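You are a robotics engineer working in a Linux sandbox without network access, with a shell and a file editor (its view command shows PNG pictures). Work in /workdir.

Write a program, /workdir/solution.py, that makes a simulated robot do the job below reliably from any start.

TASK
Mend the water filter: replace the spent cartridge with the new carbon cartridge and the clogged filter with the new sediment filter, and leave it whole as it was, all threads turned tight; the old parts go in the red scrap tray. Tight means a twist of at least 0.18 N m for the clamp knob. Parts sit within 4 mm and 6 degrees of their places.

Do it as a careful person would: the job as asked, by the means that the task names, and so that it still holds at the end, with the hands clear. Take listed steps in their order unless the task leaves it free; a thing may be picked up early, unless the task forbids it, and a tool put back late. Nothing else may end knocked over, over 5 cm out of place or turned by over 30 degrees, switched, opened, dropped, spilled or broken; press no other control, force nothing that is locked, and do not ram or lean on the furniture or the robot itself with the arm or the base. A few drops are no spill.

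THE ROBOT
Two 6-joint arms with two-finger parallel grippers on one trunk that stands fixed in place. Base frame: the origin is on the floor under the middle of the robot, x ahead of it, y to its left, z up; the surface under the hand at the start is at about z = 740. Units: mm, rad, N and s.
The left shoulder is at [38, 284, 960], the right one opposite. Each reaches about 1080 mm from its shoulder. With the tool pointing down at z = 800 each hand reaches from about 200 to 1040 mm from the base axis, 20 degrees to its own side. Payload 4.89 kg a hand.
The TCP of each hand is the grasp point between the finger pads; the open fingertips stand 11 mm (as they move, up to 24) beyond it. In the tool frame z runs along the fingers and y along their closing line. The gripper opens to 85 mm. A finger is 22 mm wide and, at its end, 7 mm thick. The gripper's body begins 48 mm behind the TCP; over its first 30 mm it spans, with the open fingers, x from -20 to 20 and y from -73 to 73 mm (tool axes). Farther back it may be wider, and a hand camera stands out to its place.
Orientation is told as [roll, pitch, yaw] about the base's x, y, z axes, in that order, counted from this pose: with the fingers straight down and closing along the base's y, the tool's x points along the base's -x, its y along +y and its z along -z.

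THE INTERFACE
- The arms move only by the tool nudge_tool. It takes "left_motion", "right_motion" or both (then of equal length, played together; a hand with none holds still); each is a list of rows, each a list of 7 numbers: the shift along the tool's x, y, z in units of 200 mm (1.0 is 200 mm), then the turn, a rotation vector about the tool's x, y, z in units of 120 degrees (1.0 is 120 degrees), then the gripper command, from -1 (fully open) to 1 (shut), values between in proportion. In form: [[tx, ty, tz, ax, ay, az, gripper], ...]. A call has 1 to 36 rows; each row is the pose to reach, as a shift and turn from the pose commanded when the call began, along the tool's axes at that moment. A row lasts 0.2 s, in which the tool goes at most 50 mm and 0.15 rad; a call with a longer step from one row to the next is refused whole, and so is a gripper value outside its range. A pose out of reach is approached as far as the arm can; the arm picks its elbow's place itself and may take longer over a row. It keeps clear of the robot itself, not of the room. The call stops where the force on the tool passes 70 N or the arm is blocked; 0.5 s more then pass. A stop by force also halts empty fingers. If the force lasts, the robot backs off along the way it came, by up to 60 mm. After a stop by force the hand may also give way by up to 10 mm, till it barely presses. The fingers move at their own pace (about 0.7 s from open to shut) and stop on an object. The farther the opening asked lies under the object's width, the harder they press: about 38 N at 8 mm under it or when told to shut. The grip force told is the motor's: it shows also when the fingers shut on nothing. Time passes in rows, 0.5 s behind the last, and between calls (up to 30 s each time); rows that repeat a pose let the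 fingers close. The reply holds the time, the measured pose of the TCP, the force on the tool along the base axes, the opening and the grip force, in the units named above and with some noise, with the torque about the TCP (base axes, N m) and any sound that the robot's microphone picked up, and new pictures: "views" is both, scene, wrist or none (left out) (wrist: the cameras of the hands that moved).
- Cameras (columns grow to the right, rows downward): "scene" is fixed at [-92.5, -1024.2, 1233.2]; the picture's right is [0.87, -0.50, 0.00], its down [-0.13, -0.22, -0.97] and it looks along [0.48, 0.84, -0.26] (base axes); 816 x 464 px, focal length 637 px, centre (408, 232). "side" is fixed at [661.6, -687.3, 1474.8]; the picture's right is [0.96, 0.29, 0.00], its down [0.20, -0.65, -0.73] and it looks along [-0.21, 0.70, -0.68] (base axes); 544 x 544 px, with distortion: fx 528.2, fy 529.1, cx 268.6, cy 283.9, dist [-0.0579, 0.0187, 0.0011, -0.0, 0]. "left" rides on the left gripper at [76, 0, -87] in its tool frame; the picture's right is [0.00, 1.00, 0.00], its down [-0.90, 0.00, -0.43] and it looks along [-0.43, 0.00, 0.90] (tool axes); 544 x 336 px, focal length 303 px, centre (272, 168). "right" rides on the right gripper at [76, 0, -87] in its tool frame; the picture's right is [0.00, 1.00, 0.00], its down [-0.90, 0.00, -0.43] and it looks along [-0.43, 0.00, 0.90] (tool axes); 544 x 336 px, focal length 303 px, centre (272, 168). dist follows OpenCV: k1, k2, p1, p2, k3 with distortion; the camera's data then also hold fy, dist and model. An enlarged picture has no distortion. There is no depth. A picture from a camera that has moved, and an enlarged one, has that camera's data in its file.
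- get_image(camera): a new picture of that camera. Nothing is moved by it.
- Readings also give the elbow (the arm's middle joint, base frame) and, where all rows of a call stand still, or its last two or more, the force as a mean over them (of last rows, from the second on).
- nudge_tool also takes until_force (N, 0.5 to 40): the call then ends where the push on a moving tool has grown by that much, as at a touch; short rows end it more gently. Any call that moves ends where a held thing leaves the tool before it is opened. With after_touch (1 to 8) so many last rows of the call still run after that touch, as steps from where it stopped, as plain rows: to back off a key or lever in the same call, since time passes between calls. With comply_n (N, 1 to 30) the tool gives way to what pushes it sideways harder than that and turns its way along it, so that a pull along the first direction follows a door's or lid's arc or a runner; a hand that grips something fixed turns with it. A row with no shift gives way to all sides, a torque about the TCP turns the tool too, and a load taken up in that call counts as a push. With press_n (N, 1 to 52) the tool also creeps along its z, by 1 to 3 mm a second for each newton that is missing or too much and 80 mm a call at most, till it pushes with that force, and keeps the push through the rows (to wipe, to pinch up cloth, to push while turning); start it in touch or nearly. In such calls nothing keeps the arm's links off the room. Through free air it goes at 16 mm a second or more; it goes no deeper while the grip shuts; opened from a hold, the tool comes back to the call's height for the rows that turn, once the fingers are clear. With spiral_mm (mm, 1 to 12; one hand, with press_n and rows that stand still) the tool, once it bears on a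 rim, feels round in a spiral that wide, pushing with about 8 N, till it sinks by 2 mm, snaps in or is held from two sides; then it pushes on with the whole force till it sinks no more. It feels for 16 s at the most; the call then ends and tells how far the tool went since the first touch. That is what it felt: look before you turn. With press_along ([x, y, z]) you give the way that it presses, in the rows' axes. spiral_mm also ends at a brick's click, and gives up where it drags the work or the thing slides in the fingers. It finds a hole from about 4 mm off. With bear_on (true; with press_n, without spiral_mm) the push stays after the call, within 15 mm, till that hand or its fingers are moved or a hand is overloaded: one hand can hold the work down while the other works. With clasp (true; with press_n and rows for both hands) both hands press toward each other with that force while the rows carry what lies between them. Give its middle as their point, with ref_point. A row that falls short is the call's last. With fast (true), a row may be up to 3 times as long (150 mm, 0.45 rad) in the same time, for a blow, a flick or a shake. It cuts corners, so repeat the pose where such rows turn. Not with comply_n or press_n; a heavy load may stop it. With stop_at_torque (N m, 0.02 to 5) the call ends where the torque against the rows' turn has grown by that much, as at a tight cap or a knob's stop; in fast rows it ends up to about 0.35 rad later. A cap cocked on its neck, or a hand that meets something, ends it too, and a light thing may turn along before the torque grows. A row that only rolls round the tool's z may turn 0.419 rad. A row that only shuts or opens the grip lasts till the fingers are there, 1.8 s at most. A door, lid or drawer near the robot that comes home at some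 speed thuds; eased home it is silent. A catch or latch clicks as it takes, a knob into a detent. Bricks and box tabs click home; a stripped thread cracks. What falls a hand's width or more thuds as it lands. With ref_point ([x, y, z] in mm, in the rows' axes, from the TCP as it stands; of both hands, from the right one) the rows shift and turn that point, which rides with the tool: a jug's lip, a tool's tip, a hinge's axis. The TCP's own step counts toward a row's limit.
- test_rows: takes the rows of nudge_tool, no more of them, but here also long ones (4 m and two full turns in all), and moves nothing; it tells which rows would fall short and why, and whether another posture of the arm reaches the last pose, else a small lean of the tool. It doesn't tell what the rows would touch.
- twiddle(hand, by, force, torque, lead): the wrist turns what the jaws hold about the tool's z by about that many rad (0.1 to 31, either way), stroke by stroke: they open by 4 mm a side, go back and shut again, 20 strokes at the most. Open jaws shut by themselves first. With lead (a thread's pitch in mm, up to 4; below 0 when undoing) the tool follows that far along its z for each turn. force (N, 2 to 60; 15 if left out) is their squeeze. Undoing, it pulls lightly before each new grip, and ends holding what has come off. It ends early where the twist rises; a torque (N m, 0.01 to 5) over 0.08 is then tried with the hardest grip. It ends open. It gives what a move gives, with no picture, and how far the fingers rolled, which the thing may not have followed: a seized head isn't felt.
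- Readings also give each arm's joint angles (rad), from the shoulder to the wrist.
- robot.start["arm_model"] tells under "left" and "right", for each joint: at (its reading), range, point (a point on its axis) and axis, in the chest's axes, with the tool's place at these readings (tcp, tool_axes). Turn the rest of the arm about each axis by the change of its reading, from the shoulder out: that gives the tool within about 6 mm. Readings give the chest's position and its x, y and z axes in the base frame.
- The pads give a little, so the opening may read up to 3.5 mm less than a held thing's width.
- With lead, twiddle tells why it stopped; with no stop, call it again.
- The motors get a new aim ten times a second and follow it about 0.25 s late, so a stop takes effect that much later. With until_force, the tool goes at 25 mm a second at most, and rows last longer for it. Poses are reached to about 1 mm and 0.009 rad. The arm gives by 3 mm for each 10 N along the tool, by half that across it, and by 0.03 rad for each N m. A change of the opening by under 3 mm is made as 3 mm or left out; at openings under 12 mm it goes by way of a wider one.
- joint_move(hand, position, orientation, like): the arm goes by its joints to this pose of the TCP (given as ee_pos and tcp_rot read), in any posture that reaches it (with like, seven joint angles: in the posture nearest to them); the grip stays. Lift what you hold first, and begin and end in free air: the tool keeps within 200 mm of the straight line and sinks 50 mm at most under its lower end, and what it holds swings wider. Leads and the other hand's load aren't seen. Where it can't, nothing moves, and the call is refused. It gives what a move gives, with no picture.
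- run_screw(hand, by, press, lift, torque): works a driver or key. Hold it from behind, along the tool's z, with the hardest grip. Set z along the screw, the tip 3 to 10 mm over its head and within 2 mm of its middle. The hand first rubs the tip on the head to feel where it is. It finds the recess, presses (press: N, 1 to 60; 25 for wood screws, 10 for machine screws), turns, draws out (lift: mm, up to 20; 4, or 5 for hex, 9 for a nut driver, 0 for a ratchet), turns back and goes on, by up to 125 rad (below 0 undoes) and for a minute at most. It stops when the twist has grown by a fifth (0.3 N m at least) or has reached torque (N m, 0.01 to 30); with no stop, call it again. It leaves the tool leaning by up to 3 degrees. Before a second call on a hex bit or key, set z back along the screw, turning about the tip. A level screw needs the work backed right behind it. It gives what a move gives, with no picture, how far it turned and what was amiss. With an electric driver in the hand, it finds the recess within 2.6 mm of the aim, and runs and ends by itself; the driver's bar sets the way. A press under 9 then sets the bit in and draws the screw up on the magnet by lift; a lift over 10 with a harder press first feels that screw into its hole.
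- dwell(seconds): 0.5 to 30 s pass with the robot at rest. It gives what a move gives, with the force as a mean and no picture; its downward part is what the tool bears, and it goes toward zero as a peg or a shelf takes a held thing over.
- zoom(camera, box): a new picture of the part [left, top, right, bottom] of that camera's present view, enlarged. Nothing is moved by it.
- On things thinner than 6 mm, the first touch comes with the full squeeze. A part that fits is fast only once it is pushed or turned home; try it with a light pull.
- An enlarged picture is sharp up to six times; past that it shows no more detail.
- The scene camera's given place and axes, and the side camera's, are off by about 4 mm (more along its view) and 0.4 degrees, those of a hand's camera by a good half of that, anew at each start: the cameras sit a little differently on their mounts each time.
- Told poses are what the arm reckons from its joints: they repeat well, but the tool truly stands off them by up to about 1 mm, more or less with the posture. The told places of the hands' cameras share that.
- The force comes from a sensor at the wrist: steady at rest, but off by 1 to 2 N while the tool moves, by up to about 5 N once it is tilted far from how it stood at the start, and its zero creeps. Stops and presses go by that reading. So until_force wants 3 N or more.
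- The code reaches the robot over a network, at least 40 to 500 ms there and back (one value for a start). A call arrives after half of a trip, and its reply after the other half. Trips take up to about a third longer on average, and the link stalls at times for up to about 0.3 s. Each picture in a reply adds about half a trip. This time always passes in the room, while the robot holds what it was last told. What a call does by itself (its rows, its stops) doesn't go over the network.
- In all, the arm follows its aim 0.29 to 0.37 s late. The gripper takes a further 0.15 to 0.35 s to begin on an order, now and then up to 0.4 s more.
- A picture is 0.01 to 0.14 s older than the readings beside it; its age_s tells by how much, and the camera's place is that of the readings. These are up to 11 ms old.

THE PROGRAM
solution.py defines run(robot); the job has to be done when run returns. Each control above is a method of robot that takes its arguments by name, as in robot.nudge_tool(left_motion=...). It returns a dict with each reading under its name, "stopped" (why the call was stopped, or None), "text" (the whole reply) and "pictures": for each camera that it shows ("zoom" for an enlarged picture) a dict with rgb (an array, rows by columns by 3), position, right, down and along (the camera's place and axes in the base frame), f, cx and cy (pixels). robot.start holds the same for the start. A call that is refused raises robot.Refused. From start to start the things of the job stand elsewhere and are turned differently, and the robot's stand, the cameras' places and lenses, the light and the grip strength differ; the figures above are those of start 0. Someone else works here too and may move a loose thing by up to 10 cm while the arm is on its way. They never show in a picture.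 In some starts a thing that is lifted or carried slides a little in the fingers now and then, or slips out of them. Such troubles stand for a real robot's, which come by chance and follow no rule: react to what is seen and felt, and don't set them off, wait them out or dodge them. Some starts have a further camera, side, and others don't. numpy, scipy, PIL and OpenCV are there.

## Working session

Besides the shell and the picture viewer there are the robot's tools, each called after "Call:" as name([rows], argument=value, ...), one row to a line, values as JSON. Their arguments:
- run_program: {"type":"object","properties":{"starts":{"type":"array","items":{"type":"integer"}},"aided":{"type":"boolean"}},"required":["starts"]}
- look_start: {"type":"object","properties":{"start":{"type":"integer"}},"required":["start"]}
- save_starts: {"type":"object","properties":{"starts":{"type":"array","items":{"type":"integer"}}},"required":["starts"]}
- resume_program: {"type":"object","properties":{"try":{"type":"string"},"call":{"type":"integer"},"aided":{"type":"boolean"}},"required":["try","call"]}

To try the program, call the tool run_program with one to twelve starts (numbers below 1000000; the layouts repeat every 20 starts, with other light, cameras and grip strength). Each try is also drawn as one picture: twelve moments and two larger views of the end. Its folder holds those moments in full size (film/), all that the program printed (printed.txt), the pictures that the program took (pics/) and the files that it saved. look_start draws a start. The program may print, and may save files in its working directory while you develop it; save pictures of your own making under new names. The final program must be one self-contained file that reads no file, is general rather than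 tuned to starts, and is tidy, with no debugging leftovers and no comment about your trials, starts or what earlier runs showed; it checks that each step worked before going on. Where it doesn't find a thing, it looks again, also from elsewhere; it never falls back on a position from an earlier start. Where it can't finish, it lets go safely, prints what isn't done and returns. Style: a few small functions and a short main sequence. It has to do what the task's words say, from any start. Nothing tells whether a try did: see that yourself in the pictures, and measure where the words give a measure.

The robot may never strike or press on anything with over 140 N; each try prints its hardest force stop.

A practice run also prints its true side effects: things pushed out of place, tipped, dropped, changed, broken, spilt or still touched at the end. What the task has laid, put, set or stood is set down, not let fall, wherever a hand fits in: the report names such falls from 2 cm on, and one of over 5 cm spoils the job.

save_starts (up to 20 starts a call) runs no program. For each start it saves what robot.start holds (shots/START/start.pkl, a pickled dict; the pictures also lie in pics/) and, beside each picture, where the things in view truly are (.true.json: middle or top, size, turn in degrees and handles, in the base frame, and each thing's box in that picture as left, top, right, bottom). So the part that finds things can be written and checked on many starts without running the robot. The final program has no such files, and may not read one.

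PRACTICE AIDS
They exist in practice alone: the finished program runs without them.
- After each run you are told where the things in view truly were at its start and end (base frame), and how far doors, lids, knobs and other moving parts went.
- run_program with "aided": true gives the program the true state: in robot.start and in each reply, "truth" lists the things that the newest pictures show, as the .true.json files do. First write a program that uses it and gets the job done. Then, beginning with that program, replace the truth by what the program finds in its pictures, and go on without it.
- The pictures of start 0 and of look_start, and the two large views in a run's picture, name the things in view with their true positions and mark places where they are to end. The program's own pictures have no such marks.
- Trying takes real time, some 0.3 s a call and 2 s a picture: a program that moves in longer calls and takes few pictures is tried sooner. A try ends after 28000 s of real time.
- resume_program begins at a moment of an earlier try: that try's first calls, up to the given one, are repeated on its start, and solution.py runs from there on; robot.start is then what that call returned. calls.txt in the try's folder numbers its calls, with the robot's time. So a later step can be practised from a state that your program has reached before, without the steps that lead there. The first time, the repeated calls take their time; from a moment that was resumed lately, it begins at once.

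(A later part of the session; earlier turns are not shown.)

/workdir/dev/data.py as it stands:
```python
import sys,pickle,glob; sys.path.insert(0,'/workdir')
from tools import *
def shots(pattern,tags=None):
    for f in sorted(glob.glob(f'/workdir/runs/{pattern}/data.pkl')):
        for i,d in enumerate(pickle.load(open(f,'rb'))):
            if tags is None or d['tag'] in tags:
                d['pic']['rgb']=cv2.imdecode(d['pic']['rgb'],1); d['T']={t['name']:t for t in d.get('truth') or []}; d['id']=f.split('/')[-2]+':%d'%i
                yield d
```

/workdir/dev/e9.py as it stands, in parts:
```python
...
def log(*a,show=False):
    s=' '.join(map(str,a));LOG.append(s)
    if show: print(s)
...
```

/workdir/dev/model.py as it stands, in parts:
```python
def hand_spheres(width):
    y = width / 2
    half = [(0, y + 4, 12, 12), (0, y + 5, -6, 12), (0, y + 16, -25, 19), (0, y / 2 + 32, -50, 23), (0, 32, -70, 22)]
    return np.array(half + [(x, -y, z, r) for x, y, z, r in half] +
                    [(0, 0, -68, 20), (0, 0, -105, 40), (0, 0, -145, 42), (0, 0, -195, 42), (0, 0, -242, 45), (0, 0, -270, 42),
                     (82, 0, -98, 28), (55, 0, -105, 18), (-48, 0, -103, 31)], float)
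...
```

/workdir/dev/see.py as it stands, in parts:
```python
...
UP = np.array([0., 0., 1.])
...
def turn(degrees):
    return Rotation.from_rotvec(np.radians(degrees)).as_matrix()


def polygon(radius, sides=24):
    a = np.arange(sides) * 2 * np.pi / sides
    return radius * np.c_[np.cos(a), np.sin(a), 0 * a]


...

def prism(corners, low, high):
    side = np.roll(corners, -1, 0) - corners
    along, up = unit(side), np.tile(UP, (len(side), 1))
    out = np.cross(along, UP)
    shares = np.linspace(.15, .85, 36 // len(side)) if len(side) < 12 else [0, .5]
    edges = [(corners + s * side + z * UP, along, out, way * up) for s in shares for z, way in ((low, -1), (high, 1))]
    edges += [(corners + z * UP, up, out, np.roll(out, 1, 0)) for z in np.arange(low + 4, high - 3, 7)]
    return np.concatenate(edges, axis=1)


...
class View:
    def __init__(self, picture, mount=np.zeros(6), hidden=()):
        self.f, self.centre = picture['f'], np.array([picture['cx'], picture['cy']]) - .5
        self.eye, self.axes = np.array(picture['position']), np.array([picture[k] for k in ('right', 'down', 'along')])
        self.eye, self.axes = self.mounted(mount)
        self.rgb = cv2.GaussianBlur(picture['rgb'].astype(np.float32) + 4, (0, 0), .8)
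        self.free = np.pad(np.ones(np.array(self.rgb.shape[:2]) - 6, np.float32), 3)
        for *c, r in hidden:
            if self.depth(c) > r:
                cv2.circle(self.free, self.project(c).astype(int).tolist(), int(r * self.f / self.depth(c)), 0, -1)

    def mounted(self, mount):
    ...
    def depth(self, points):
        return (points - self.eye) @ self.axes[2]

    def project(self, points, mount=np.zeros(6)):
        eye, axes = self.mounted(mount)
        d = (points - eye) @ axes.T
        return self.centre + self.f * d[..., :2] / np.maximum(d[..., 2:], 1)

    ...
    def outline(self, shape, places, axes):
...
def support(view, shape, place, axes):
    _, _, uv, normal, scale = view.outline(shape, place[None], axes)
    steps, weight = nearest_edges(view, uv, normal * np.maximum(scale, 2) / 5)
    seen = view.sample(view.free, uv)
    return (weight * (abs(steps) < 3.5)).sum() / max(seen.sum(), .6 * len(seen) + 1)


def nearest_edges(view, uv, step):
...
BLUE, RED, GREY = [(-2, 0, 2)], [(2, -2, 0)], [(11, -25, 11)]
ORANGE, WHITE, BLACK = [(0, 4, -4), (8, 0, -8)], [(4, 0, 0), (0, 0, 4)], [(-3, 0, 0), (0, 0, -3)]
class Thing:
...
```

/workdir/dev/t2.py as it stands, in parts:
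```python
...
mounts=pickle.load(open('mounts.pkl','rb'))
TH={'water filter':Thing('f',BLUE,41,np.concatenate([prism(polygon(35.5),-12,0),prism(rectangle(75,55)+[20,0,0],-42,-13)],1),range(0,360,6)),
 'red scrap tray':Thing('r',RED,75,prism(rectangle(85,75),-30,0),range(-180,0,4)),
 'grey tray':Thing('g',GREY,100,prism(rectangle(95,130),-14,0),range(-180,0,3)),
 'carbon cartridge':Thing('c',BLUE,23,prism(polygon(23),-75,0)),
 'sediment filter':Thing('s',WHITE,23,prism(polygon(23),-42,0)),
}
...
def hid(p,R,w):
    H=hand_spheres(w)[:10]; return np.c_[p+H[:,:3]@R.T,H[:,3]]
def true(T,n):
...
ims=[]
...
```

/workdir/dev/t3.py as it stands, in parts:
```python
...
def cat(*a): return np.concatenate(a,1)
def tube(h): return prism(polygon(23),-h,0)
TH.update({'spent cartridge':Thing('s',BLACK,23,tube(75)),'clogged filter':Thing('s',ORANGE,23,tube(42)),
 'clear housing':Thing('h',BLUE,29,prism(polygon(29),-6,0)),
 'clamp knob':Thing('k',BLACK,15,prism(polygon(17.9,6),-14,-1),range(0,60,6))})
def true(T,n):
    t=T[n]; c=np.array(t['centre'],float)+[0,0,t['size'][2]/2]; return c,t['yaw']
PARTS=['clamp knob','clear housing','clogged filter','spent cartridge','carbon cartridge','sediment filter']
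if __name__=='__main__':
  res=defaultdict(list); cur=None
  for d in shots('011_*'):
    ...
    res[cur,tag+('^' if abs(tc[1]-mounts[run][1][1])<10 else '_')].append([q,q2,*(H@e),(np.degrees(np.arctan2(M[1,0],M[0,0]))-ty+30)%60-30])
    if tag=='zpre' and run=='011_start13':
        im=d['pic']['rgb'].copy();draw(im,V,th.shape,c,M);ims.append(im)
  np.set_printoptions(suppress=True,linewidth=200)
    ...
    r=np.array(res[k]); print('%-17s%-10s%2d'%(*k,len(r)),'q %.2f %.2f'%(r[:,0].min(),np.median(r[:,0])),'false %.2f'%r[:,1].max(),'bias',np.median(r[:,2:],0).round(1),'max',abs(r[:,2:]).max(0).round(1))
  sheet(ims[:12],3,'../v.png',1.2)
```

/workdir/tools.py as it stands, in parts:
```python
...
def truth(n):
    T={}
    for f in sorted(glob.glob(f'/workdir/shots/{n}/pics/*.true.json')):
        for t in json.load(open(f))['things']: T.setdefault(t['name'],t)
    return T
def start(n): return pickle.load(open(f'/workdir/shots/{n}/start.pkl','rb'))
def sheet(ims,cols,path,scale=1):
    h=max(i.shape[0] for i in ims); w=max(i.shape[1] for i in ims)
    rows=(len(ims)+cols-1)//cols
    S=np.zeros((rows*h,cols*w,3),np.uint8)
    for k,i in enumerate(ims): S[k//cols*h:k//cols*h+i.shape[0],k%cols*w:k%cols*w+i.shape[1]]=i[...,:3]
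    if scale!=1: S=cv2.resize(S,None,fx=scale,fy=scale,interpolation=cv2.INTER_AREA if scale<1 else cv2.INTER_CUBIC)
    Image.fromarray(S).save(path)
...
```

View /workdir/v.png

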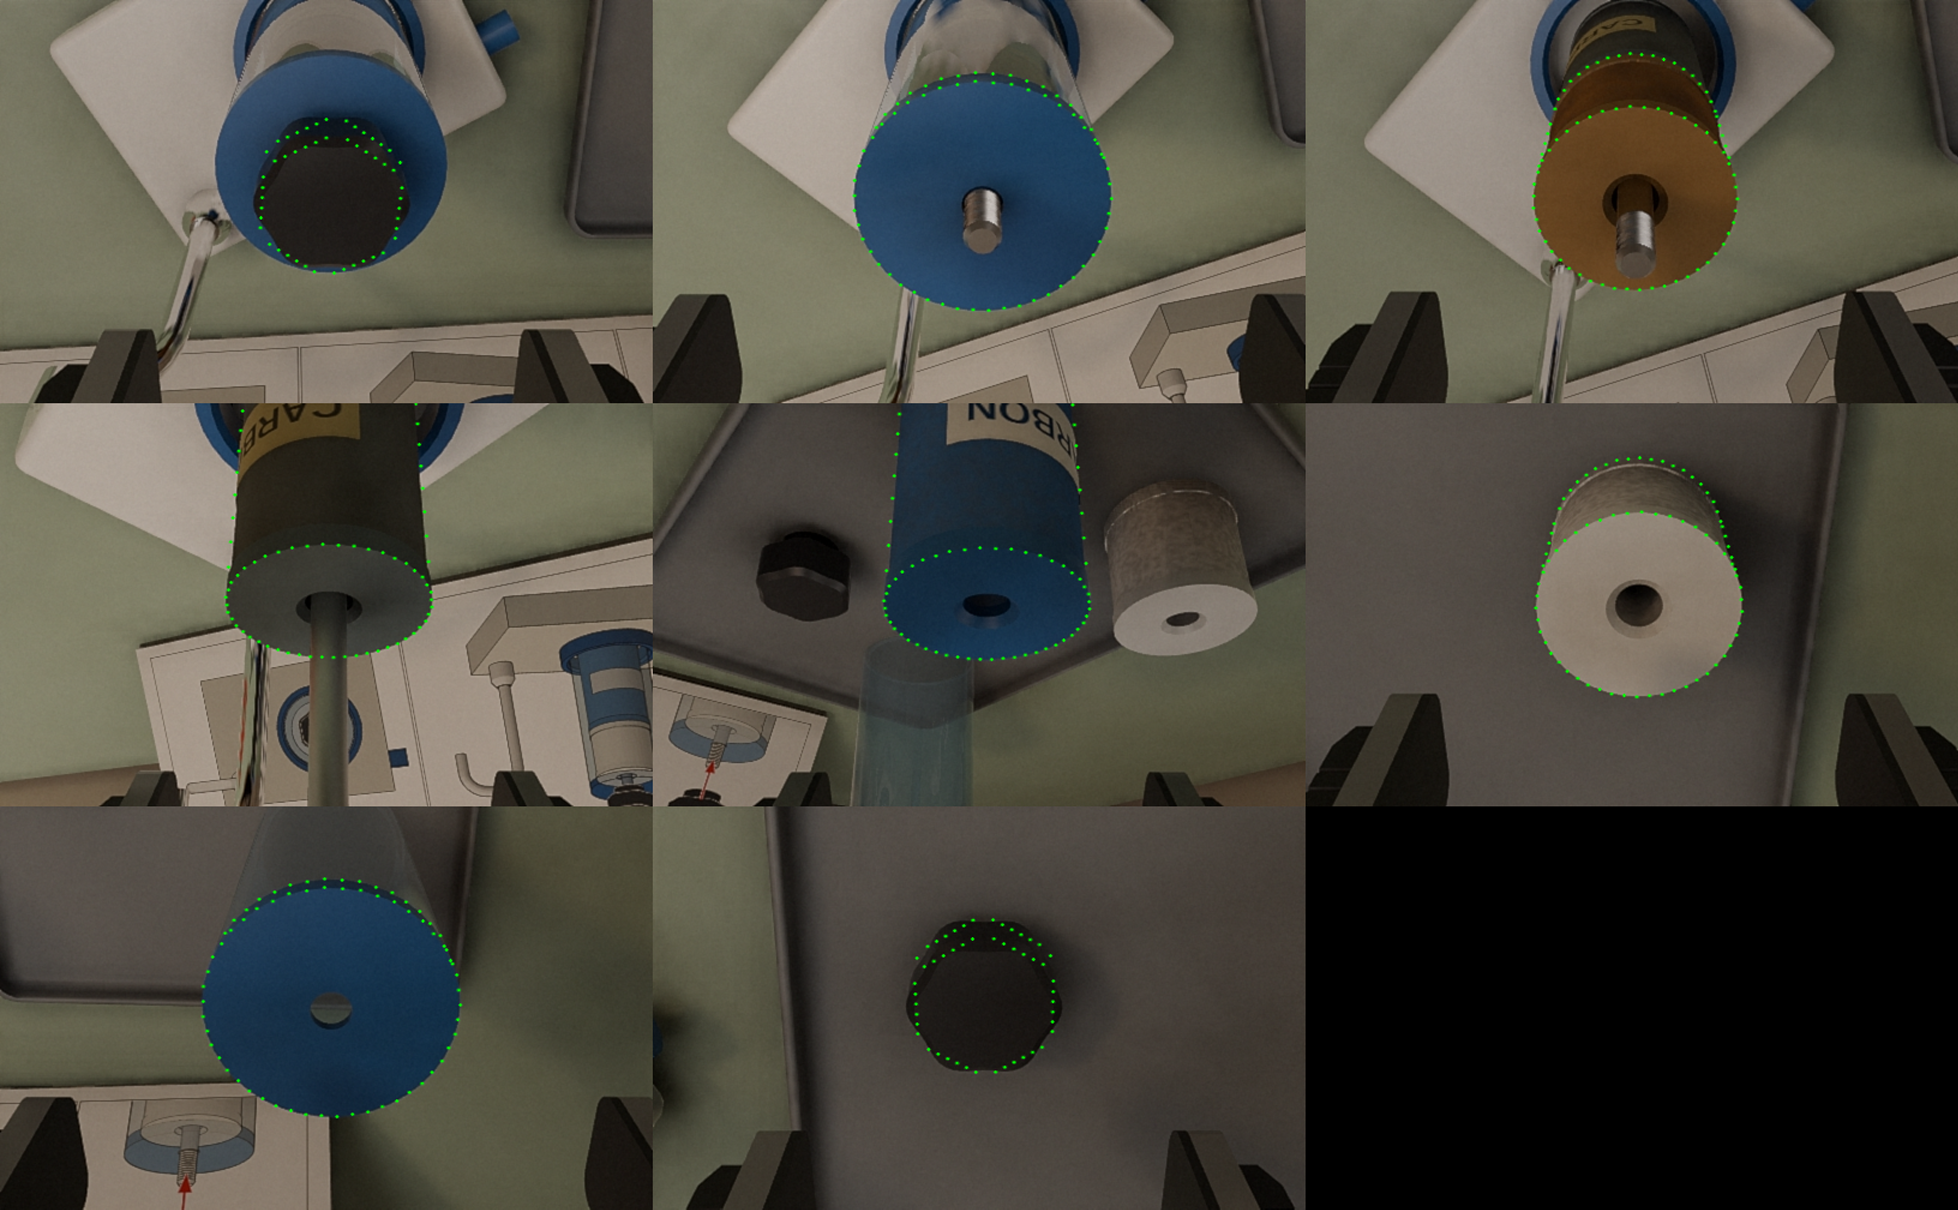

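```bash
cd /workdir/dev && cat > t4.py <<'E'
exec(open('t3.py').read().split("if __name__=='__main__':\n  res=default")[0])
for run,idx in (('011_start16',[7,13,14,15,62,66]),('011_start12',[13,14,15,62,63,66])):
  D=list(shots(run))
  kn=[d for d in D if d['tag'] in('zpre clamp knob',)]; i=[D.index(k) if 0 else [x['id'] for x in D].index(k['id']) for k in kn]
  for d in (D[i[0]],D[i[0]+1],D[i[0]+2],D[i[-1]],D[i[-1]+4]):
    V=View(d['pic'],mounts[run][0]); tc,ty=true(d['T'],'clamp knob'); u=V.project(tc-[0,0,8]); h=30*V.f/V.depth(tc); k=200/h
    im=cv2.warpAffine(d['pic']['rgb'],np.array([[k,0,200-k*u[0]],[0,k,200-k*u[1]]]),(400,400),flags=cv2.INTER_CUBIC)
    ims.append((255*(im/255.)**.55).astype(np.uint8))
sheet(ims,5,'../v.png')
E
python3 t4.py
```

```text
(no output)
```

View /workdir/v.png

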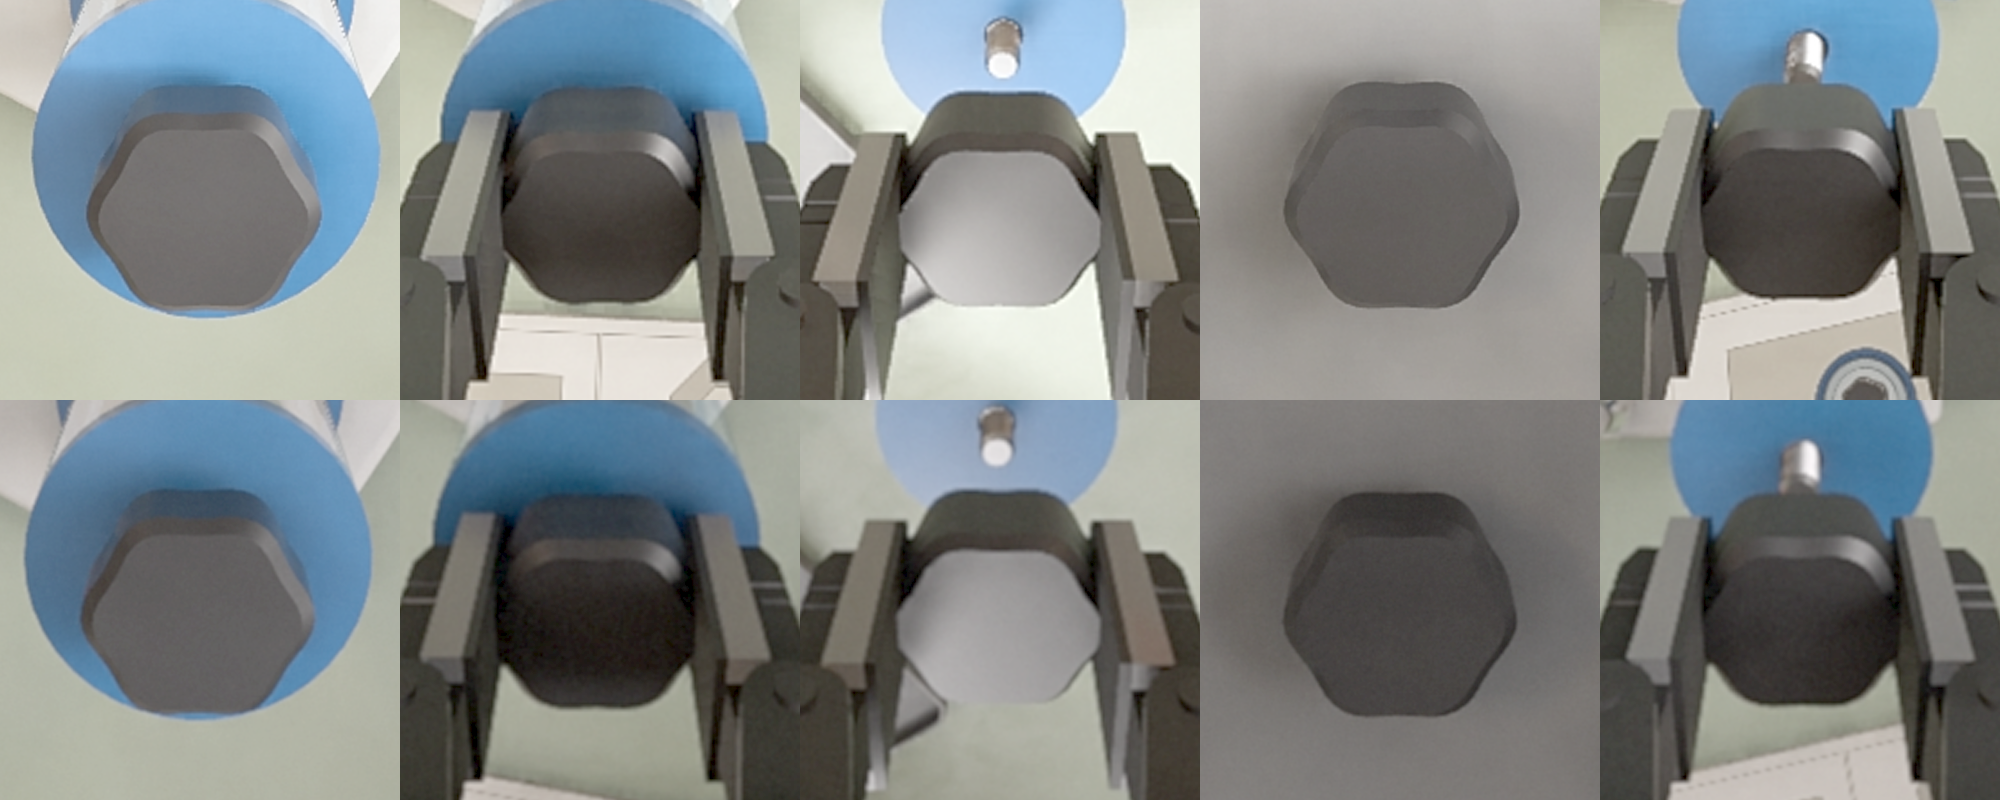

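```bash
cd /workdir/dev && cat > t5.py <<'E'
exec(open('t3.py').read().split("if __name__=='__main__':\n  res=default")[0])
from scipy.optimize import minimize
def lobes(a,b,n=48): return polygon(1,n)*(a-b*np.cos(np.arange(n)*12*np.pi/n))[:,None]
S={'clamp knob':(lambda a,b,lo,hi:prism(lobes(a,b),lo,hi),[16.6,1,-14,-2]),
 'clear housing':(lambda r,lo:prism(polygon(r),lo,0),[29,-6]),
 'sediment filter':(lambda r,rb,lo:cat(prism(polygon(r),lo,0)[:,48:96],prism(polygon(rb),-42,0)[:,192:],prism(polygon(r),lo,0)[:,144:192]),[23,22.5,-42]),
}
data=defaultdict(list);cur=None
for d in shots('011_*'):
    tag=d['tag']; run=d['id'].split(':')[0]
    if tag.startswith(('pre ','zpre ')): cur=tag.split(' ',1)[1]; tag=tag.split()[0]
    if tag=='zcal': data['cal'].append((View(d['pic'],mounts[run][0]),mounts[run][1],d['T']['clamp knob']['yaw']))
    if tag in('zpre','lower') and cur in d['T'] and d['T'][cur]['tilt']<1:
        data[cur,tag].append((View(d['pic'],mounts[run][0],hid(d['p'],d['R'],d['w'])),*true(d['T'],cur)))
def resid(V,shape,c,M):
    _,P,uv,n,sc=V.outline(shape,c[None],M); st,w=nearest_edges(V,uv,n*sc*2.5/12)
    X=P@M.T+c; out=np.sign(((V.project(X+(P*[1,1,0])@M.T*.01)-uv)*n).sum(1))
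    return P,st*2.5/12*out,w,uv
# knob: with the lid centre known from the calibration
def cost(x):
    sh=S['clamp knob'][0](*x); tot=[]
    for V,c,y in data['cal'][::2]:
        P,g,w,_=resid(V,sh,c+[0,0,23],turn(UP*y)); tot.append((w*np.exp(-(g/.5)**2)).mean())
    return -np.mean(tot)
r=minimize(cost,S['clamp knob'][1],method='Powell',options=dict(xtol=.02,ftol=1e-3)); print('knob',r.x.round(2),r.fun)
def cost(x):
    sh=prism(polygon(x[0]),-6,x[1]); tot=[]
    for V,c,y in data['cal']:
        P,g,w,_=resid(V,sh,c,np.eye(3)); tot.append((w*np.exp(-(g/.5)**2)).mean())
    return -np.mean(tot)
r=minimize(cost,[29,0],method='Powell',options=dict(xtol=.02,ftol=1e-3)); print('lid',r.x.round(2),r.fun)
for k in data:
  if k=='cal' or k[0] in('clamp knob',): continue
  R=defaultdict(list); sh=TH[k[0]].shape
  for V,c,y in data[k]:
    c,M,_=fit([V],sh,c,np.eye(3),[3,3,0]); P,g,w,uv=resid(V,sh,c,M)
    for p,gg,ww in zip(P,g,w):
        if ww>.5: R['top' if p[2]==0 else 'foot' if p[2]==sh[0,:,2].min() else 'side'].append(gg)
  print(k,{a:(len(b),np.percentile(b,[25,50,75]).round(2).tolist()) for a,b in R.items()})
E
python3 t5.py
```

```text
knob [ 16.99   0.85 -15.18  -2.21] -0.8846366938259089
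lid [29.02  0.  ] -0.6978080272097344
('clear housing', 'zpre') {'foot': (367, [-0.19, -0.04, 0.07]), 'top': (906, [-0.07, 0.08, 0.2])}
('clear housing', 'lower') {'foot': (138, [-0.15, -0.07, 0.05]), 'top': (133, [-0.06, 0.06, 0.18])}
('clogged filter', 'zpre') {'foot': (177, [-0.11, 0.02, 0.17]), 'top': (465, [-0.03, 0.06, 0.18]), 'side': (96, [-0.64, -0.43, -0.19])}
('clogged filter', 'lower') {'foot': (128, [-0.14, -0.01, 0.09]), 'top': (151, [-0.13, 0.0, 0.15]), 'side': (11, [-0.25, -0.15, 0.25])}
('spent cartridge', 'zpre') {'top': (532, [0.02, 0.11, 0.22]), 'side': (175, [-0.63, -0.45, -0.22])}
('carbon cartridge', 'zpre') {'top': (580, [0.08, 0.19, 0.3]), 'side': (189, [-0.5, -0.29, -0.14])}
('carbon cartridge', 'lower') {'foot': (123, [-0.12, -0.0, 0.14]), 'side': (44, [-0.82, -0.49, -0.16]), 'top': (1, [0.38, 0.38, 0.38])}
('sediment filter', 'zpre') {'foot': (186, [-1.0, -0.69, -0.02]), 'top': (456, [0.07, 0.19, 0.29]), 'side': (98, [-0.41, -0.15, 0.03])}
('sediment filter', 'lower') {'foot': (153, [-0.17, 0.0, 0.15]), 'top': (180, [-0.13, 0.0, 0.18]), 'side': (15, [-0.49, -0.11, 0.02])}
('spent cartridge', 'lower') {'foot': (118, [-0.07, 0.04, 0.12]), 'side': (51, [-0.75, -0.6, -0.35])}
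```

```bash
cd /workdir/dev && python3 - <<'E'
s=open('see.py').read()
s=s.replace("""        for *c, r in hidden:
            if self.depth(c) > r:
                cv2.circle(self.free, self.project(c).astype(int).tolist(), int(r * self.f / self.depth(c)), 0, -1)
""","""        for corners in hidden:
            cv2.fillConvexPoly(self.free, cv2.convexHull(self.project(corners).astype(np.int32)), 0)
""")
s=s.replace("def prism(corners, low, high):","def prism(corners, low, high, waist=1):").replace("[(corners + z * UP, up","[(corners * waist + z * UP, up")
open('see.py','w').write(s)
s=open('t2.py').read()
s=s.replace("""    H=hand_spheres(w)[:10]; return np.c_[p+H[:,:3]@R.T,H[:,3]]""","""    tip=25-13*(w/85)**2.5
    F=np.array([(x,w/2+y,tip-z) for x in (-12,12) for y,z in((0,0),(9,0),(20,25),(55,50),(0,60))])
    return [p+(F*[1,s,1])@R.T for s in(-1,1)]""")
open('t2.py','w').write(s)
s=open('t3.py').read()
s=s.replace("def tube(h): return prism(polygon(23),-h,0)","def tube(h): return prism(polygon(23.1),-h,0,.97)\ndef lobes(a,b,n=48): return polygon(1,n)*(a-b*np.cos(np.arange(n)*12*np.pi/n))[:,None]")
s=s.replace("TH.update({","TH.update({'carbon cartridge':Thing('c',BLUE,23,tube(75)),'sediment filter':Thing('c',WHITE,23,tube(42)),")
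s=s.replace("prism(polygon(17.9,6),-14,-1)","prism(lobes(17,.85),-15.2,-2.2)")
s=s.replace("if tag=='zpre' and run=='011_start13':\n        im=d['pic']['rgb'].copy();","if tag in('lower','pre') and run=='011_start13':\n        im=d['pic']['rgb'].copy();im[...,0]+=(40*(V.free<1)).astype(np.uint8);")
s=s.replace("ims[:12],3,'../v.png',1.2","ims[:16],4,'../v.png',.9")
open('t3.py','w').write(s)
E
python3 t3.py | grep -v 'released\|zpre'
```

```text
carbon cartridge grip_     10 q 0.53 0.68 false 0.53 bias [ 0.2 -0.4  0.1  0. ] max [2.4 1.  1.  0. ]
carbon cartridge lower^     6 q 0.51 0.67 false 0.49 bias [ 0.6 -0.3 -0.2  0. ] max [2.1 1.1 0.7 0. ]
carbon cartridge lower_     3 q 0.00 0.61 false 0.20 bias [ 0.7 -0.6  0.1  0. ] max [1.2 1.  1.6 0. ]
carbon cartridge pre_      12 q 0.81 0.87 false 0.37 bias [-0.  -0.4  0.6  0. ] max [1.2 1.  0.9 0. ]
clamp knob       grip^     10 q 0.69 0.74 false 0.39 bias [ 0.8 -0.4 -0.8 -0.4] max [1.7 0.9 1.4 0.8]
clamp knob       grip_     10 q 0.70 0.73 false 0.31 bias [ 0.6 -0.2 -1.3 -0.7] max [2.3 1.1 2.7 1.1]
clamp knob       lower^     7 q 0.59 0.68 false 0.30 bias [ 1.6 -0.4 -1.9 -0.4] max [2.5 1.1 2.9 1.2]
clamp knob       lower_    12 q 0.68 0.73 false 0.36 bias [ 0.9 -0.4 -1.3 -0.2] max [2.6 1.2 2.8 1.3]
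clamp knob       pre^      10 q 0.70 0.80 false 0.27 bias [ 0.8 -0.4 -1.2 -0. ] max [1.8 0.8 2.8 1.7]
clamp knob       pre_      10 q 0.73 0.76 false 0.17 bias [ 0.8 -0.5 -1.5 -0.6] max [2.4 1.1 3.1 0.9]
clear housing    grip^     10 q 0.26 0.45 false 0.52 bias [ 0.1 -0.4 -0.1  0. ] max [4.5 3.6 3.2 0. ]
clear housing    grip_     10 q 0.42 0.47 false 0.35 bias [ 0.3 -0.3 -0.2  0. ] max [1.2 1.  1.  0. ]
clear housing    lower^     7 q 0.41 0.46 false 0.40 bias [ 0.2 -0.3 -0.4  0. ] max [1.7 1.1 1.3 0. ]
clear housing    lower_    13 q 0.22 0.47 false 0.35 bias [ 0.1 -0.4 -0.3  0. ] max [1.4 2.8 2.7 0. ]
clear housing    pre^      10 q 0.76 0.83 false 0.30 bias [ 0.1 -0.2 -0.7  0. ] max [1.4 1.1 1.3 0. ]
clear housing    pre_      10 q 0.71 0.89 false 0.30 bias [ 0.1 -0.4 -0.5  0. ] max [1.1 1.5 1.  0. ]
clogged filter   grip^     10 q 0.50 0.71 false 0.46 bias [-0.  -0.5 -0.3  0. ] max [4.3 1.2 3.2 0. ]
clogged filter   lower_    10 q 0.62 0.73 false 0.39 bias [ 0.6 -0.4 -0.2  0. ] max [1.6 1.1 1.  0. ]
clogged filter   pre^      10 q 0.77 0.86 false 0.26 bias [-0.1 -0.3 -0.3  0. ] max [1.  0.9 1.  0. ]
sediment filter  grip_     10 q 0.39 0.48 false 0.33 bias [ 1.3 -0.2 -0.6  0. ] max [3.6 1.7 2.4 0. ]
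sediment filter  lower^     7 q 0.42 0.63 false 0.42 bias [ 0.1 -0.4 -0.3  0. ] max [1.3 1.  0.6 0. ]
sediment filter  lower_     3 q 0.68 0.71 false 0.25 bias [ 0.4 -0.5  0.1 -0. ] max [0.6 1.1 0.2 0. ]
sediment filter  pre_      10 q 0.75 0.82 false 0.36 bias [-0.6 -0.1  1.6  0. ] max [1.5 1.6 2.7 0. ]
spent cartridge  grip^      8 q 0.30 0.47 false 0.42 bias [ 1.3 -0.4  4.3  0. ] max [3.9 1.1 5.  0. ]
spent cartridge  grip_      2 q 0.46 0.47 false 0.63 bias [ 0.1 -0.1  5.5  0. ] max [0.2 0.6 5.8 0. ]
spent cartridge  lower_    10 q 0.51 0.70 false 0.50 bias [ 0.5  0.  -0.4  0. ] max [2.1 1.  1.3 0. ]
spent cartridge  pre^       8 q 0.71 0.85 false 0.39 bias [ 0.5 -0.2  0.   0. ] max [1.7 1.  0.7 0. ]
spent cartridge  pre_       4 q 0.75 0.85 false 0.36 bias [-0.2 -0.5 -0.1  0. ] max [0.3 1.1 0.4 0. ]
```

View /workdir/v.png

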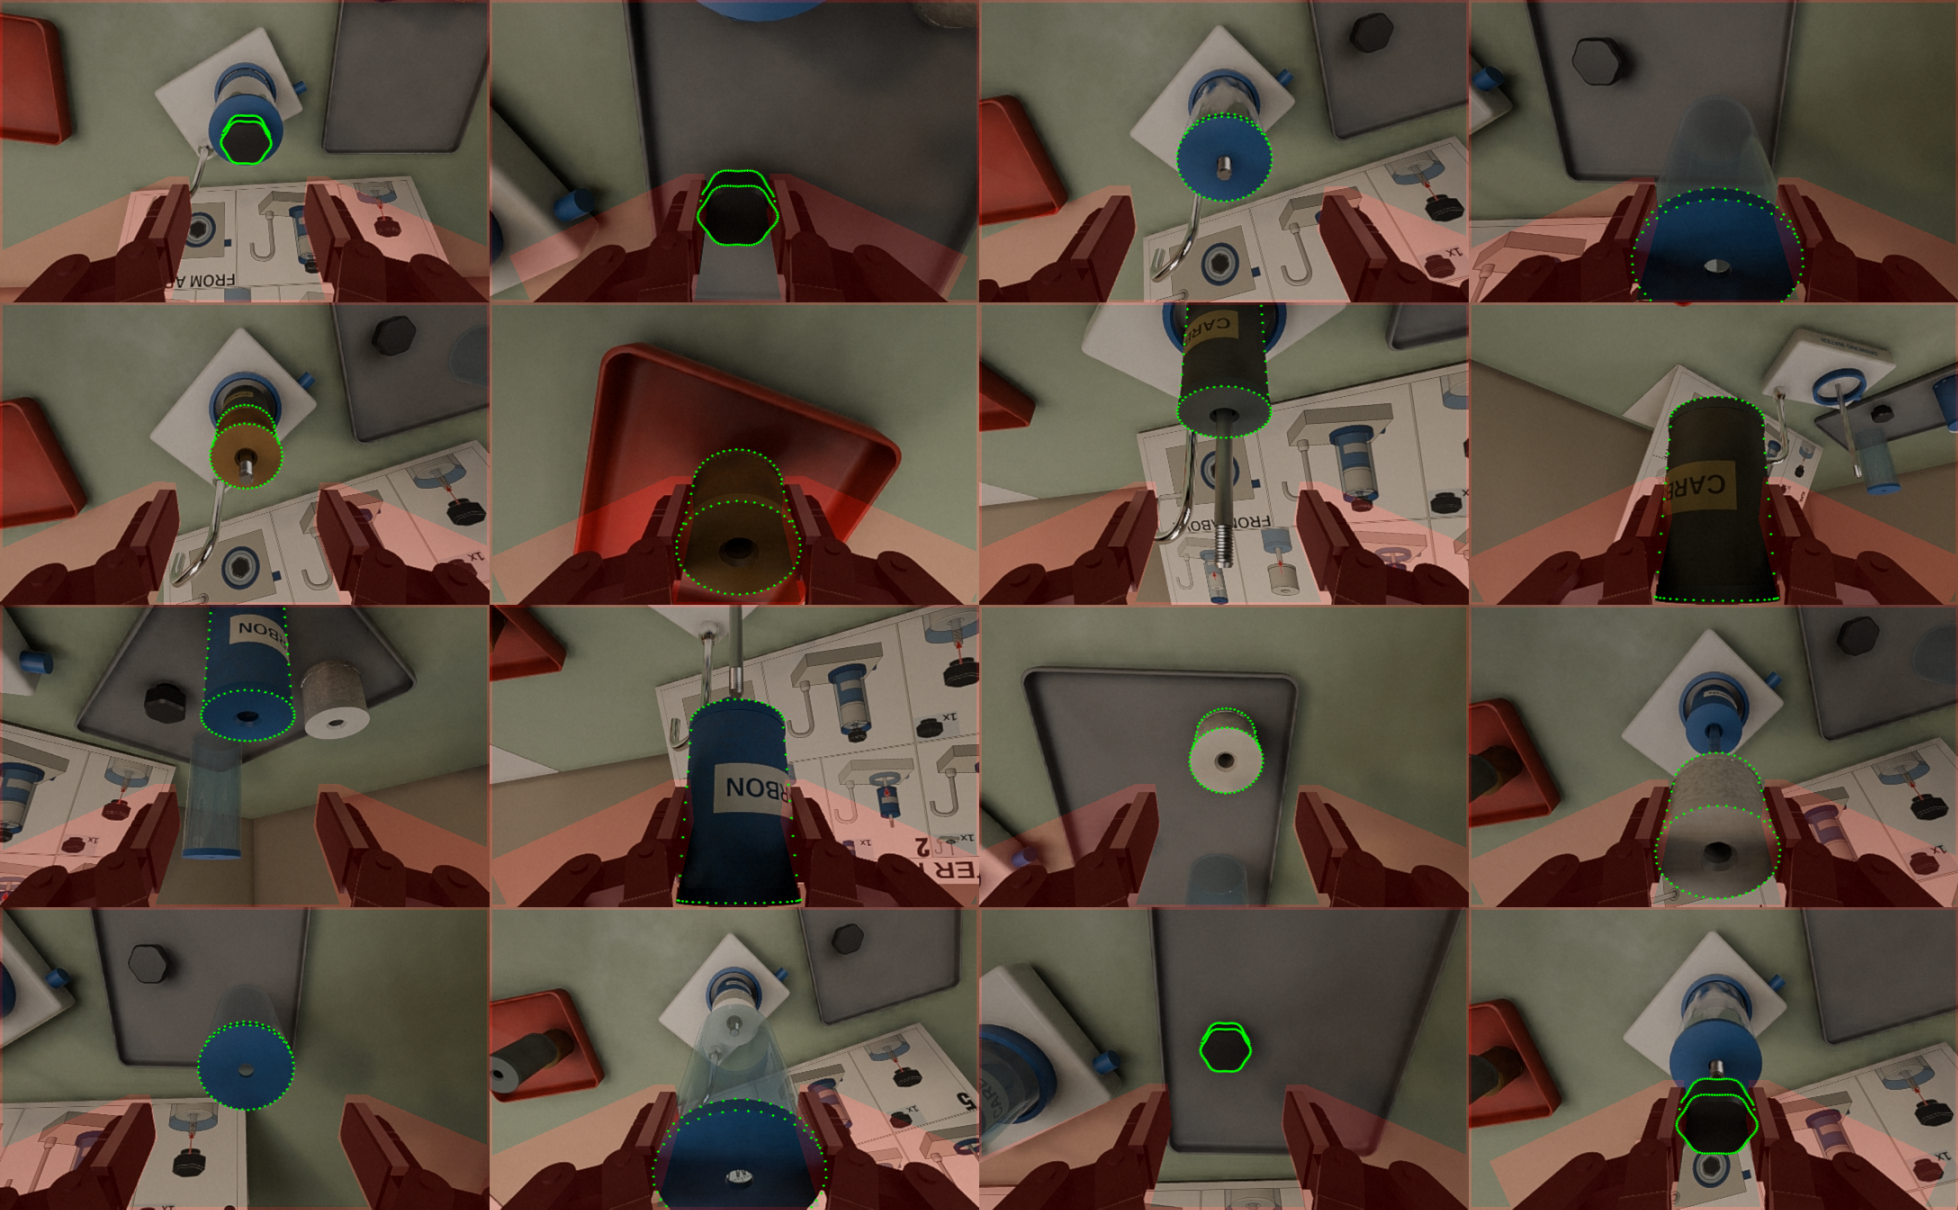

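```bash
cd /workdir/dev && python3 - <<'E'
from data import *
import re
for f in sorted(glob.glob('/workdir/runs/01[01]_*/log.txt')):
    L=open(f).read().split('\n'); k=[i for i,l in enumerate(L) if l.startswith('put clamp knob')]
    if len(k)>1: print(f.split('/')[-2],L[k[1]-1][3:60],'|',L[k[1]][:20],'|',[l[:24] for l in L if l.startswith('put clear')][-1],[l[:90] for l in L if l.startswith('torque')])
for n in range(20):
    T=truth(n); print(n,*[(k[:5],T[k]['centre'][:2],T[k]['yaw']) for k in('clamp knob','red scrap tray','grey tray') if k in T])
E
grep -h "twiddle" ../runs/011_start12/calls.txt | head; tail -5 ../runs/011_start12/calls.txt | cut -c1-200
```

```text
010_start1 lower clamp knob rel [  1.  -0. -15.] tilt 1 w 30.7 t 422 | put clamp knob 14.5 | put clear housing 9.8999 []
010_start10 lower clamp knob rel [  1.   1. -15.] tilt 1 w 30.8 t 406 | put clamp knob 9.399 | put clear housing 9.7000 []
010_start4 lower clamp knob rel [  1.  -1. -15.] tilt 1 w 30.7 t 424 | put clamp knob 9.399 | put clear housing 11.899 []
010_start5 lower clamp knob rel [  1.   0. -16.] tilt 0 w 30.8 t 451 | put clamp knob 9.200 | put clear housing 14.799 []
010_start6 lower clamp knob rel [  0.   1. -15.] tilt 0 w 30.8 t 440 | put clamp knob 8.700 | put clear housing 14.200 []
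010_start7 lower clamp knob rel [ -0.   0. -16.] tilt 1 w 30.8 t 402 | put clamp knob 9.0 | put clear housing 9.6000 []
010_start8 lower clamp knob rel [  0.  -0. -14.] tilt 1 w 30.8 t 402 | put clamp knob 8.5 | put clear housing 10.200 []
010_start9 lower clamp knob rel [  1.  -0. -16.] tilt 0 w 30.7 t 463 | put clamp knob 9.700 | put clear housing 9.7999 []
011_start11 lower clamp knob rel [  0.   0. -15.] tilt 1 w 30.8 t 436 | put clamp knob 9.299 | put clear housing 9.7999 ['torque 0.8:0.30 2.2:0.57 []']
011_start12 lower clamp knob rel [  0.  -0. -16.] tilt 0 w 30.7 t 486 | put clamp knob 9.600 | put clear housing 28.600 ['torque 0.8:0.19 2.3:0.34 3.8:0.39 5.2:0.51 []']
011_start13 lower clamp knob rel [ -0.   1. -15.] tilt 0 w 31.0 t 444 | put clamp knob 9.100 | put clear housing 12.299 ['torque 1.0:0.49 []']
011_start14 lower clamp knob rel [ -1.   0. -15.] tilt 0 w 30.7 t 458 | put clamp knob 8.799 | put clear housing 28.0 ['torque 0.9:0.38 2.2:0.26 3.7:0.37 5.1:0.53 []']
011_start15 lower clamp knob rel [ -0.   0. -16.] tilt 0 w 30.7 t 446 | put clamp knob 9.700 | put clear housing 10.0 ['torque 0.7:0.36 2.2:0.38 3.7:0.22 5.1:0.41 6.4:0.30 7.7:0.56 []']
011_start16 lower clamp knob rel [  0.  -1. -15.] tilt 0 w 30.8 t 422 | put clamp knob 9.100 | put clear housing 10.200 ['torque 0.9:0.52 []']
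011_start17 lower clamp knob rel [  1.   1. -15.] tilt 0 w 30.7 t 434 | put clamp knob 9.100 | put clear housing 12.200 ['torque 0.9:0.41 2.3:0.33 3.8:0.44 5.2:0.22 6.8:0.43 8.1:0.44 9.6:0.29 11.3:0.31 []']
011_start18 lower clamp knob rel [  1.   0. -15.] tilt 1 w 30.8 t 472 | put clamp knob 8.799 | put clear housing 10.299 ['torque 0.9:0.34 2.2:0.21 3.8:0.28 5.2:0.38 6.6:0.35 8.0:0.44 9.4:0.35 11.0:0.65 []']
011_start19 lower clamp knob rel [ -5.   2. -16.] tilt 3 w 30.8 t 445 | put clamp knob 9.100 | put clear housing 29.899 ['torque 0.9:0.39 2.5:0.44 3.9:0.40 5.3:0.50 []']
011_start25 lower clamp knob rel [  0.  -0. -16.] tilt 0 w 30.8 t 473 | put clamp knob 9.600 | put clear housing 10.5 ['torque 0.8:0.26 2.3:0.37 3.7:0.12 5.1:0.52 []']
0 ('clamp', [553.0, 24.0], -76.0) ('red s', [490.0, -242.0], -68.0) ('grey ', [620.0, 283.0], -80.0)
1 ('clamp', [621.0, -16.0], -134.0) ('red s', [572.0, -288.0], -57.0) ('grey ', [658.0, 230.0], -115.0)
2 ('clamp', [447.0, 77.0], -93.0) ('red s', [488.0, -256.0], -111.0) ('grey ', [629.0, 291.0], -93.0)
3 ('clamp', [569.0, 2.0], -79.0) ('red s', [581.0, -267.0], -75.0) ('grey ', [625.0, 253.0], -101.0)
4 ('clamp', [545.0, -6.0], -60.0) ('red s', [561.0, -291.0], -80.0) ('grey ', [603.0, 248.0], -85.0)
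5 ('clamp', [588.0, 2.0], -117.0) ('red s', [680.0, -265.0], -89.0) ('grey ', [657.0, 236.0], -86.0)
6 ('clamp', [720.0, 3.0], -119.0) ('red s', [687.0, -269.0], -55.0) ('grey ', [629.0, 265.0], -78.0)
7 ('clamp', [664.0, 1.0], -68.0) ('red s', [598.0, -288.0], -96.0) ('grey ', [662.0, 220.0], -99.0)
8 ('clamp', [457.0, 33.0], -67.0) ('red s', [584.0, -243.0], -54.0) ('grey ', [577.0, 266.0], -101.0)
9 ('clamp', [508.0, 16.0], -100.0) ('red s', [553.0, -251.0], -101.0) ('grey ', [564.0, 266.0], -79.0)
10 ('clamp', [715.0, -18.0], -128.0) ('red s', [627.0, -281.0], -90.0) ('grey ', [673.0, 201.0], -101.0)
11 ('clamp', [578.0, 5.0], -66.0) ('red s', [632.0, -308.0], -115.0) ('grey ', [600.0, 229.0], -90.0)
12 ('clamp', [577.0, -21.0], -107.0) ('red s', [600.0, -301.0], -69.0) ('grey ', [619.0, 233.0], -109.0)
13 ('clamp', [678.0, 48.0], -62.0) ('grey ', [644.0, 250.0], -91.0)
14 ('clamp', [725.0, 2.0], -136.0) ('red s', [641.0, -261.0], -94.0) ('grey ', [624.0, 268.0], -84.0)
15 ('clamp', [519.0, 36.0], -79.0) ('red s', [544.0, -224.0], -102.0) ('grey ', [562.0, 276.0], -83.0)
16 ('clamp', [602.0, 55.0], -119.0) ('red s', [602.0, -243.0], -117.0) ('grey ', [631.0, 283.0], -101.0)
17 ('clamp', [774.0, 63.0], -120.0) ('red s', [678.0, -245.0], -99.0)
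18 ('clamp', [616.0, -12.0], -22.0) ('red s', [579.0, -235.0], -98.0)
19 ('clamp', [615.0, -15.0], -66.0) ('red s', [669.0, -310.0], -57.0) ('grey ', [674.0, 258.0], -100.0)
35 117.2 s twiddle
36 184.0 s twiddle
37 248.1 s twiddle
187 566.0 s twiddle
188 634.0 s twiddle
189 670.9 s twiddle
193 677.7 s nudge_tool
194 679.3 s nudge_tool
195 681.1 s nudge_tool
196 682.5 s nudge_tool
197 682.9 s get_image
```

```bash
cd /workdir/dev && python3 - <<'E'
from data import *
from scipy.spatial.transform import Rotation as Rot
R0=np.diag([-1.,1,-1]); S=set()
for n in range(20):
    s=start(n)
    for a in('left','right'):
        p=s['pictures'][a]; R=Rot.from_euler('xyz',s[a+'_tcp_rot']).as_matrix()@R0
        S.add((p['rgb'].shape,round(p['f'],1),p['cx'],p['cy'],tuple(sorted(p)),tuple(((p['position']-np.array(s[a+'_ee_pos']))@R).round(0)+0),tuple((p['along']@R).round(2)+0)))
for x in S: print(x)
E
cat > t6.py <<'E'
exec(open('t3.py').read().split("if __name__=='__main__':\n  res=default")[0])
R=defaultdict(list)
for d in shots('011_*'): R[d['id'].split(':')[0]].append(d)
LID=prism(polygon(29.05),-6,0); KN=prism(lobes(17,.85),7.8,20.8)
RING=prism(polygon(35.5),-12,0)
for run,D in R.items():
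    k=D[2]['T']['clamp knob']['centre']; out=[]
    for tag in('zcal','cal'):
        V=[View(d['pic']) for d in D if d['tag']==tag]
        c,M,m=fit(V,LID,np.array([k[0],k[1],898.]),np.eye(3),[5,5,0,0,0,0,2,2,2,.3,.3,.3],(8,6,4,2.5,1.5,1.5)); out.append((c,m))
    (c0,m0),(c,m)=out
    e=[];
    for d in D:
        if d['tag'] in('cal','pre clamp knob','pre clogged filter','pre clear housing','lift') and d['p'][2]>950 and np.linalg.norm(d['p'][:2]-c[:2])<100 and np.abs(np.array(d['T']['water filter']['centre'])-D[2]['T']['water filter']['centre']).max()<1:
            V=View(d['pic'],m,hid(d['p'],d['R'],d['w'])); cr=c-[0,0,116]; c2=fit([V],RING,cr+np.random.uniform(-2,2,3)*[1,1,0],np.eye(3),[5,5,0])[0]; e.append([*((c2-cr)@d['R'])[:2],support(V,RING,c2,np.eye(3))])
    print(run,(c-c0).round(2),(m-m0).round(2),'ring',np.median(e,0).round(2),np.abs(e).max(0).round(1),len(e))
E
python3 t6.py
```

```text
((336, 544, 3), 302.6, 272.0, 168.0, ('age_s', 'along', 'cx', 'cy', 'down', 'f', 'position', 'rgb', 'right'), (np.float64(77.0), np.float64(0.0), np.float64(-88.0)), (np.float64(-0.43), np.float64(0.0), np.float64(0.9)))
((336, 544, 3), 302.6, 272.0, 168.0, ('age_s', 'along', 'cx', 'cy', 'down', 'f', 'position', 'rgb', 'right'), (np.float64(75.0), np.float64(0.0), np.float64(-88.0)), (np.float64(-0.43), np.float64(0.0), np.float64(0.9)))
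((336, 544, 3), 302.6, 272.0, 168.0, ('age_s', 'along', 'cx', 'cy', 'down', 'f', 'position', 'rgb', 'right'), (np.float64(76.0), np.float64(0.0), np.float64(-87.0)), (np.float64(-0.43), np.float64(0.0), np.float64(0.9)))
((336, 544, 3), 302.6, 272.0, 168.0, ('age_s', 'along', 'cx', 'cy', 'down', 'f', 'position', 'rgb', 'right'), (np.float64(75.0), np.float64(1.0), np.float64(-88.0)), (np.float64(-0.43), np.float64(0.0), np.float64(0.9)))
((336, 544, 3), 302.6, 272.0, 168.0, ('age_s', 'along', 'cx', 'cy', 'down', 'f', 'position', 'rgb', 'right'), (np.float64(75.0), np.float64(-1.0), np.float64(-88.0)), (np.float64(-0.43), np.float64(0.0), np.float64(0.9)))
((336, 544, 3), 302.6, 272.0, 168.0, ('age_s', 'along', 'cx', 'cy', 'down', 'f', 'position', 'rgb', 'right'), (np.float64(76.0), np.float64(0.0), np.float64(-88.0)), (np.float64(-0.43), np.float64(0.0), np.float64(0.9)))
((336, 544, 3), 302.6, 272.0, 168.0, ('age_s', 'along', 'cx', 'cy', 'down', 'f', 'position', 'rgb', 'right'), (np.float64(75.0), np.float64(0.0), np.float64(-87.0)), (np.float64(-0.43), np.float64(0.0), np.float64(0.9)))
((336, 544, 3), 302.6, 272.0, 168.0, ('age_s', 'along', 'cx', 'cy', 'down', 'f', 'position', 'rgb', 'right'), (np.float64(76.0), np.float64(1.0), np.float64(-88.0)), (np.float64(-0.43), np.float64(0.0), np.float64(0.9)))
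011_start11 [0.02 0.13 0.  ] [ 0.3  -0.91 -1.    0.27  0.05  0.06] ring [ 0.36 -0.16  0.71] [3.9 2.7 0.8] 11
011_start12 [0.02 0.09 0.  ] [ 0.48  0.68 -0.96 -0.06  0.15 -0.08] ring [ 0.06 -0.21  0.65] [2.  3.3 0.8] 12
011_start13 [-0.07 -0.02  0.  ] [ 0.02 -0.48 -0.98  0.15  0.02  0.01] ring [ 0.59 -0.24  0.69] [1.  2.  0.8] 12
011_start14 [ 0.06 -0.21  0.  ] [ 0.62  0.36 -0.78 -0.01  0.18 -0.15] ring [-0.12 -0.07  0.7 ] [1.1 1.1 0.8] 12
011_start15 [-0.07  0.08  0.  ] [ 0.26 -0.53 -1.06  0.16  0.07 -0.02] ring [ 0.17 -0.14  0.71] [4.9 1.8 0.8] 12
011_start16 [0.11 0.05 0.  ] [ 0.12  0.17 -1.07  0.01  0.02 -0.01] ring [0.12 0.04 0.68] [1.5 0.7 0.9] 12
011_start17 [0.09 0.09 0.  ] [-0.6  -0.02 -1.25  0.07 -0.14 -0.04] ring [0.14 0.15 0.69] [0.4 1.  0.8] 12
011_start18 [-0.11 -0.02  0.  ] [ 0.43  0.   -0.85  0.03  0.12  0.01] ring [ 0.37 -0.31  0.68] [1.5 1.1 0.7] 12
011_start19 [-0.01  0.01  0.  ] [ 0.08  0.13 -0.49  0.01  0.01  0.04] ring [0.4  0.05 0.64] [4.5 2.9 0.7] 11
011_start25 [0.01 0.07 0.  ] [-0.15 -0.28 -1.31  0.13 -0.03 -0.01] ring [ 0.43 -0.1   0.62] [5.4 2.5 0.8] 12
```

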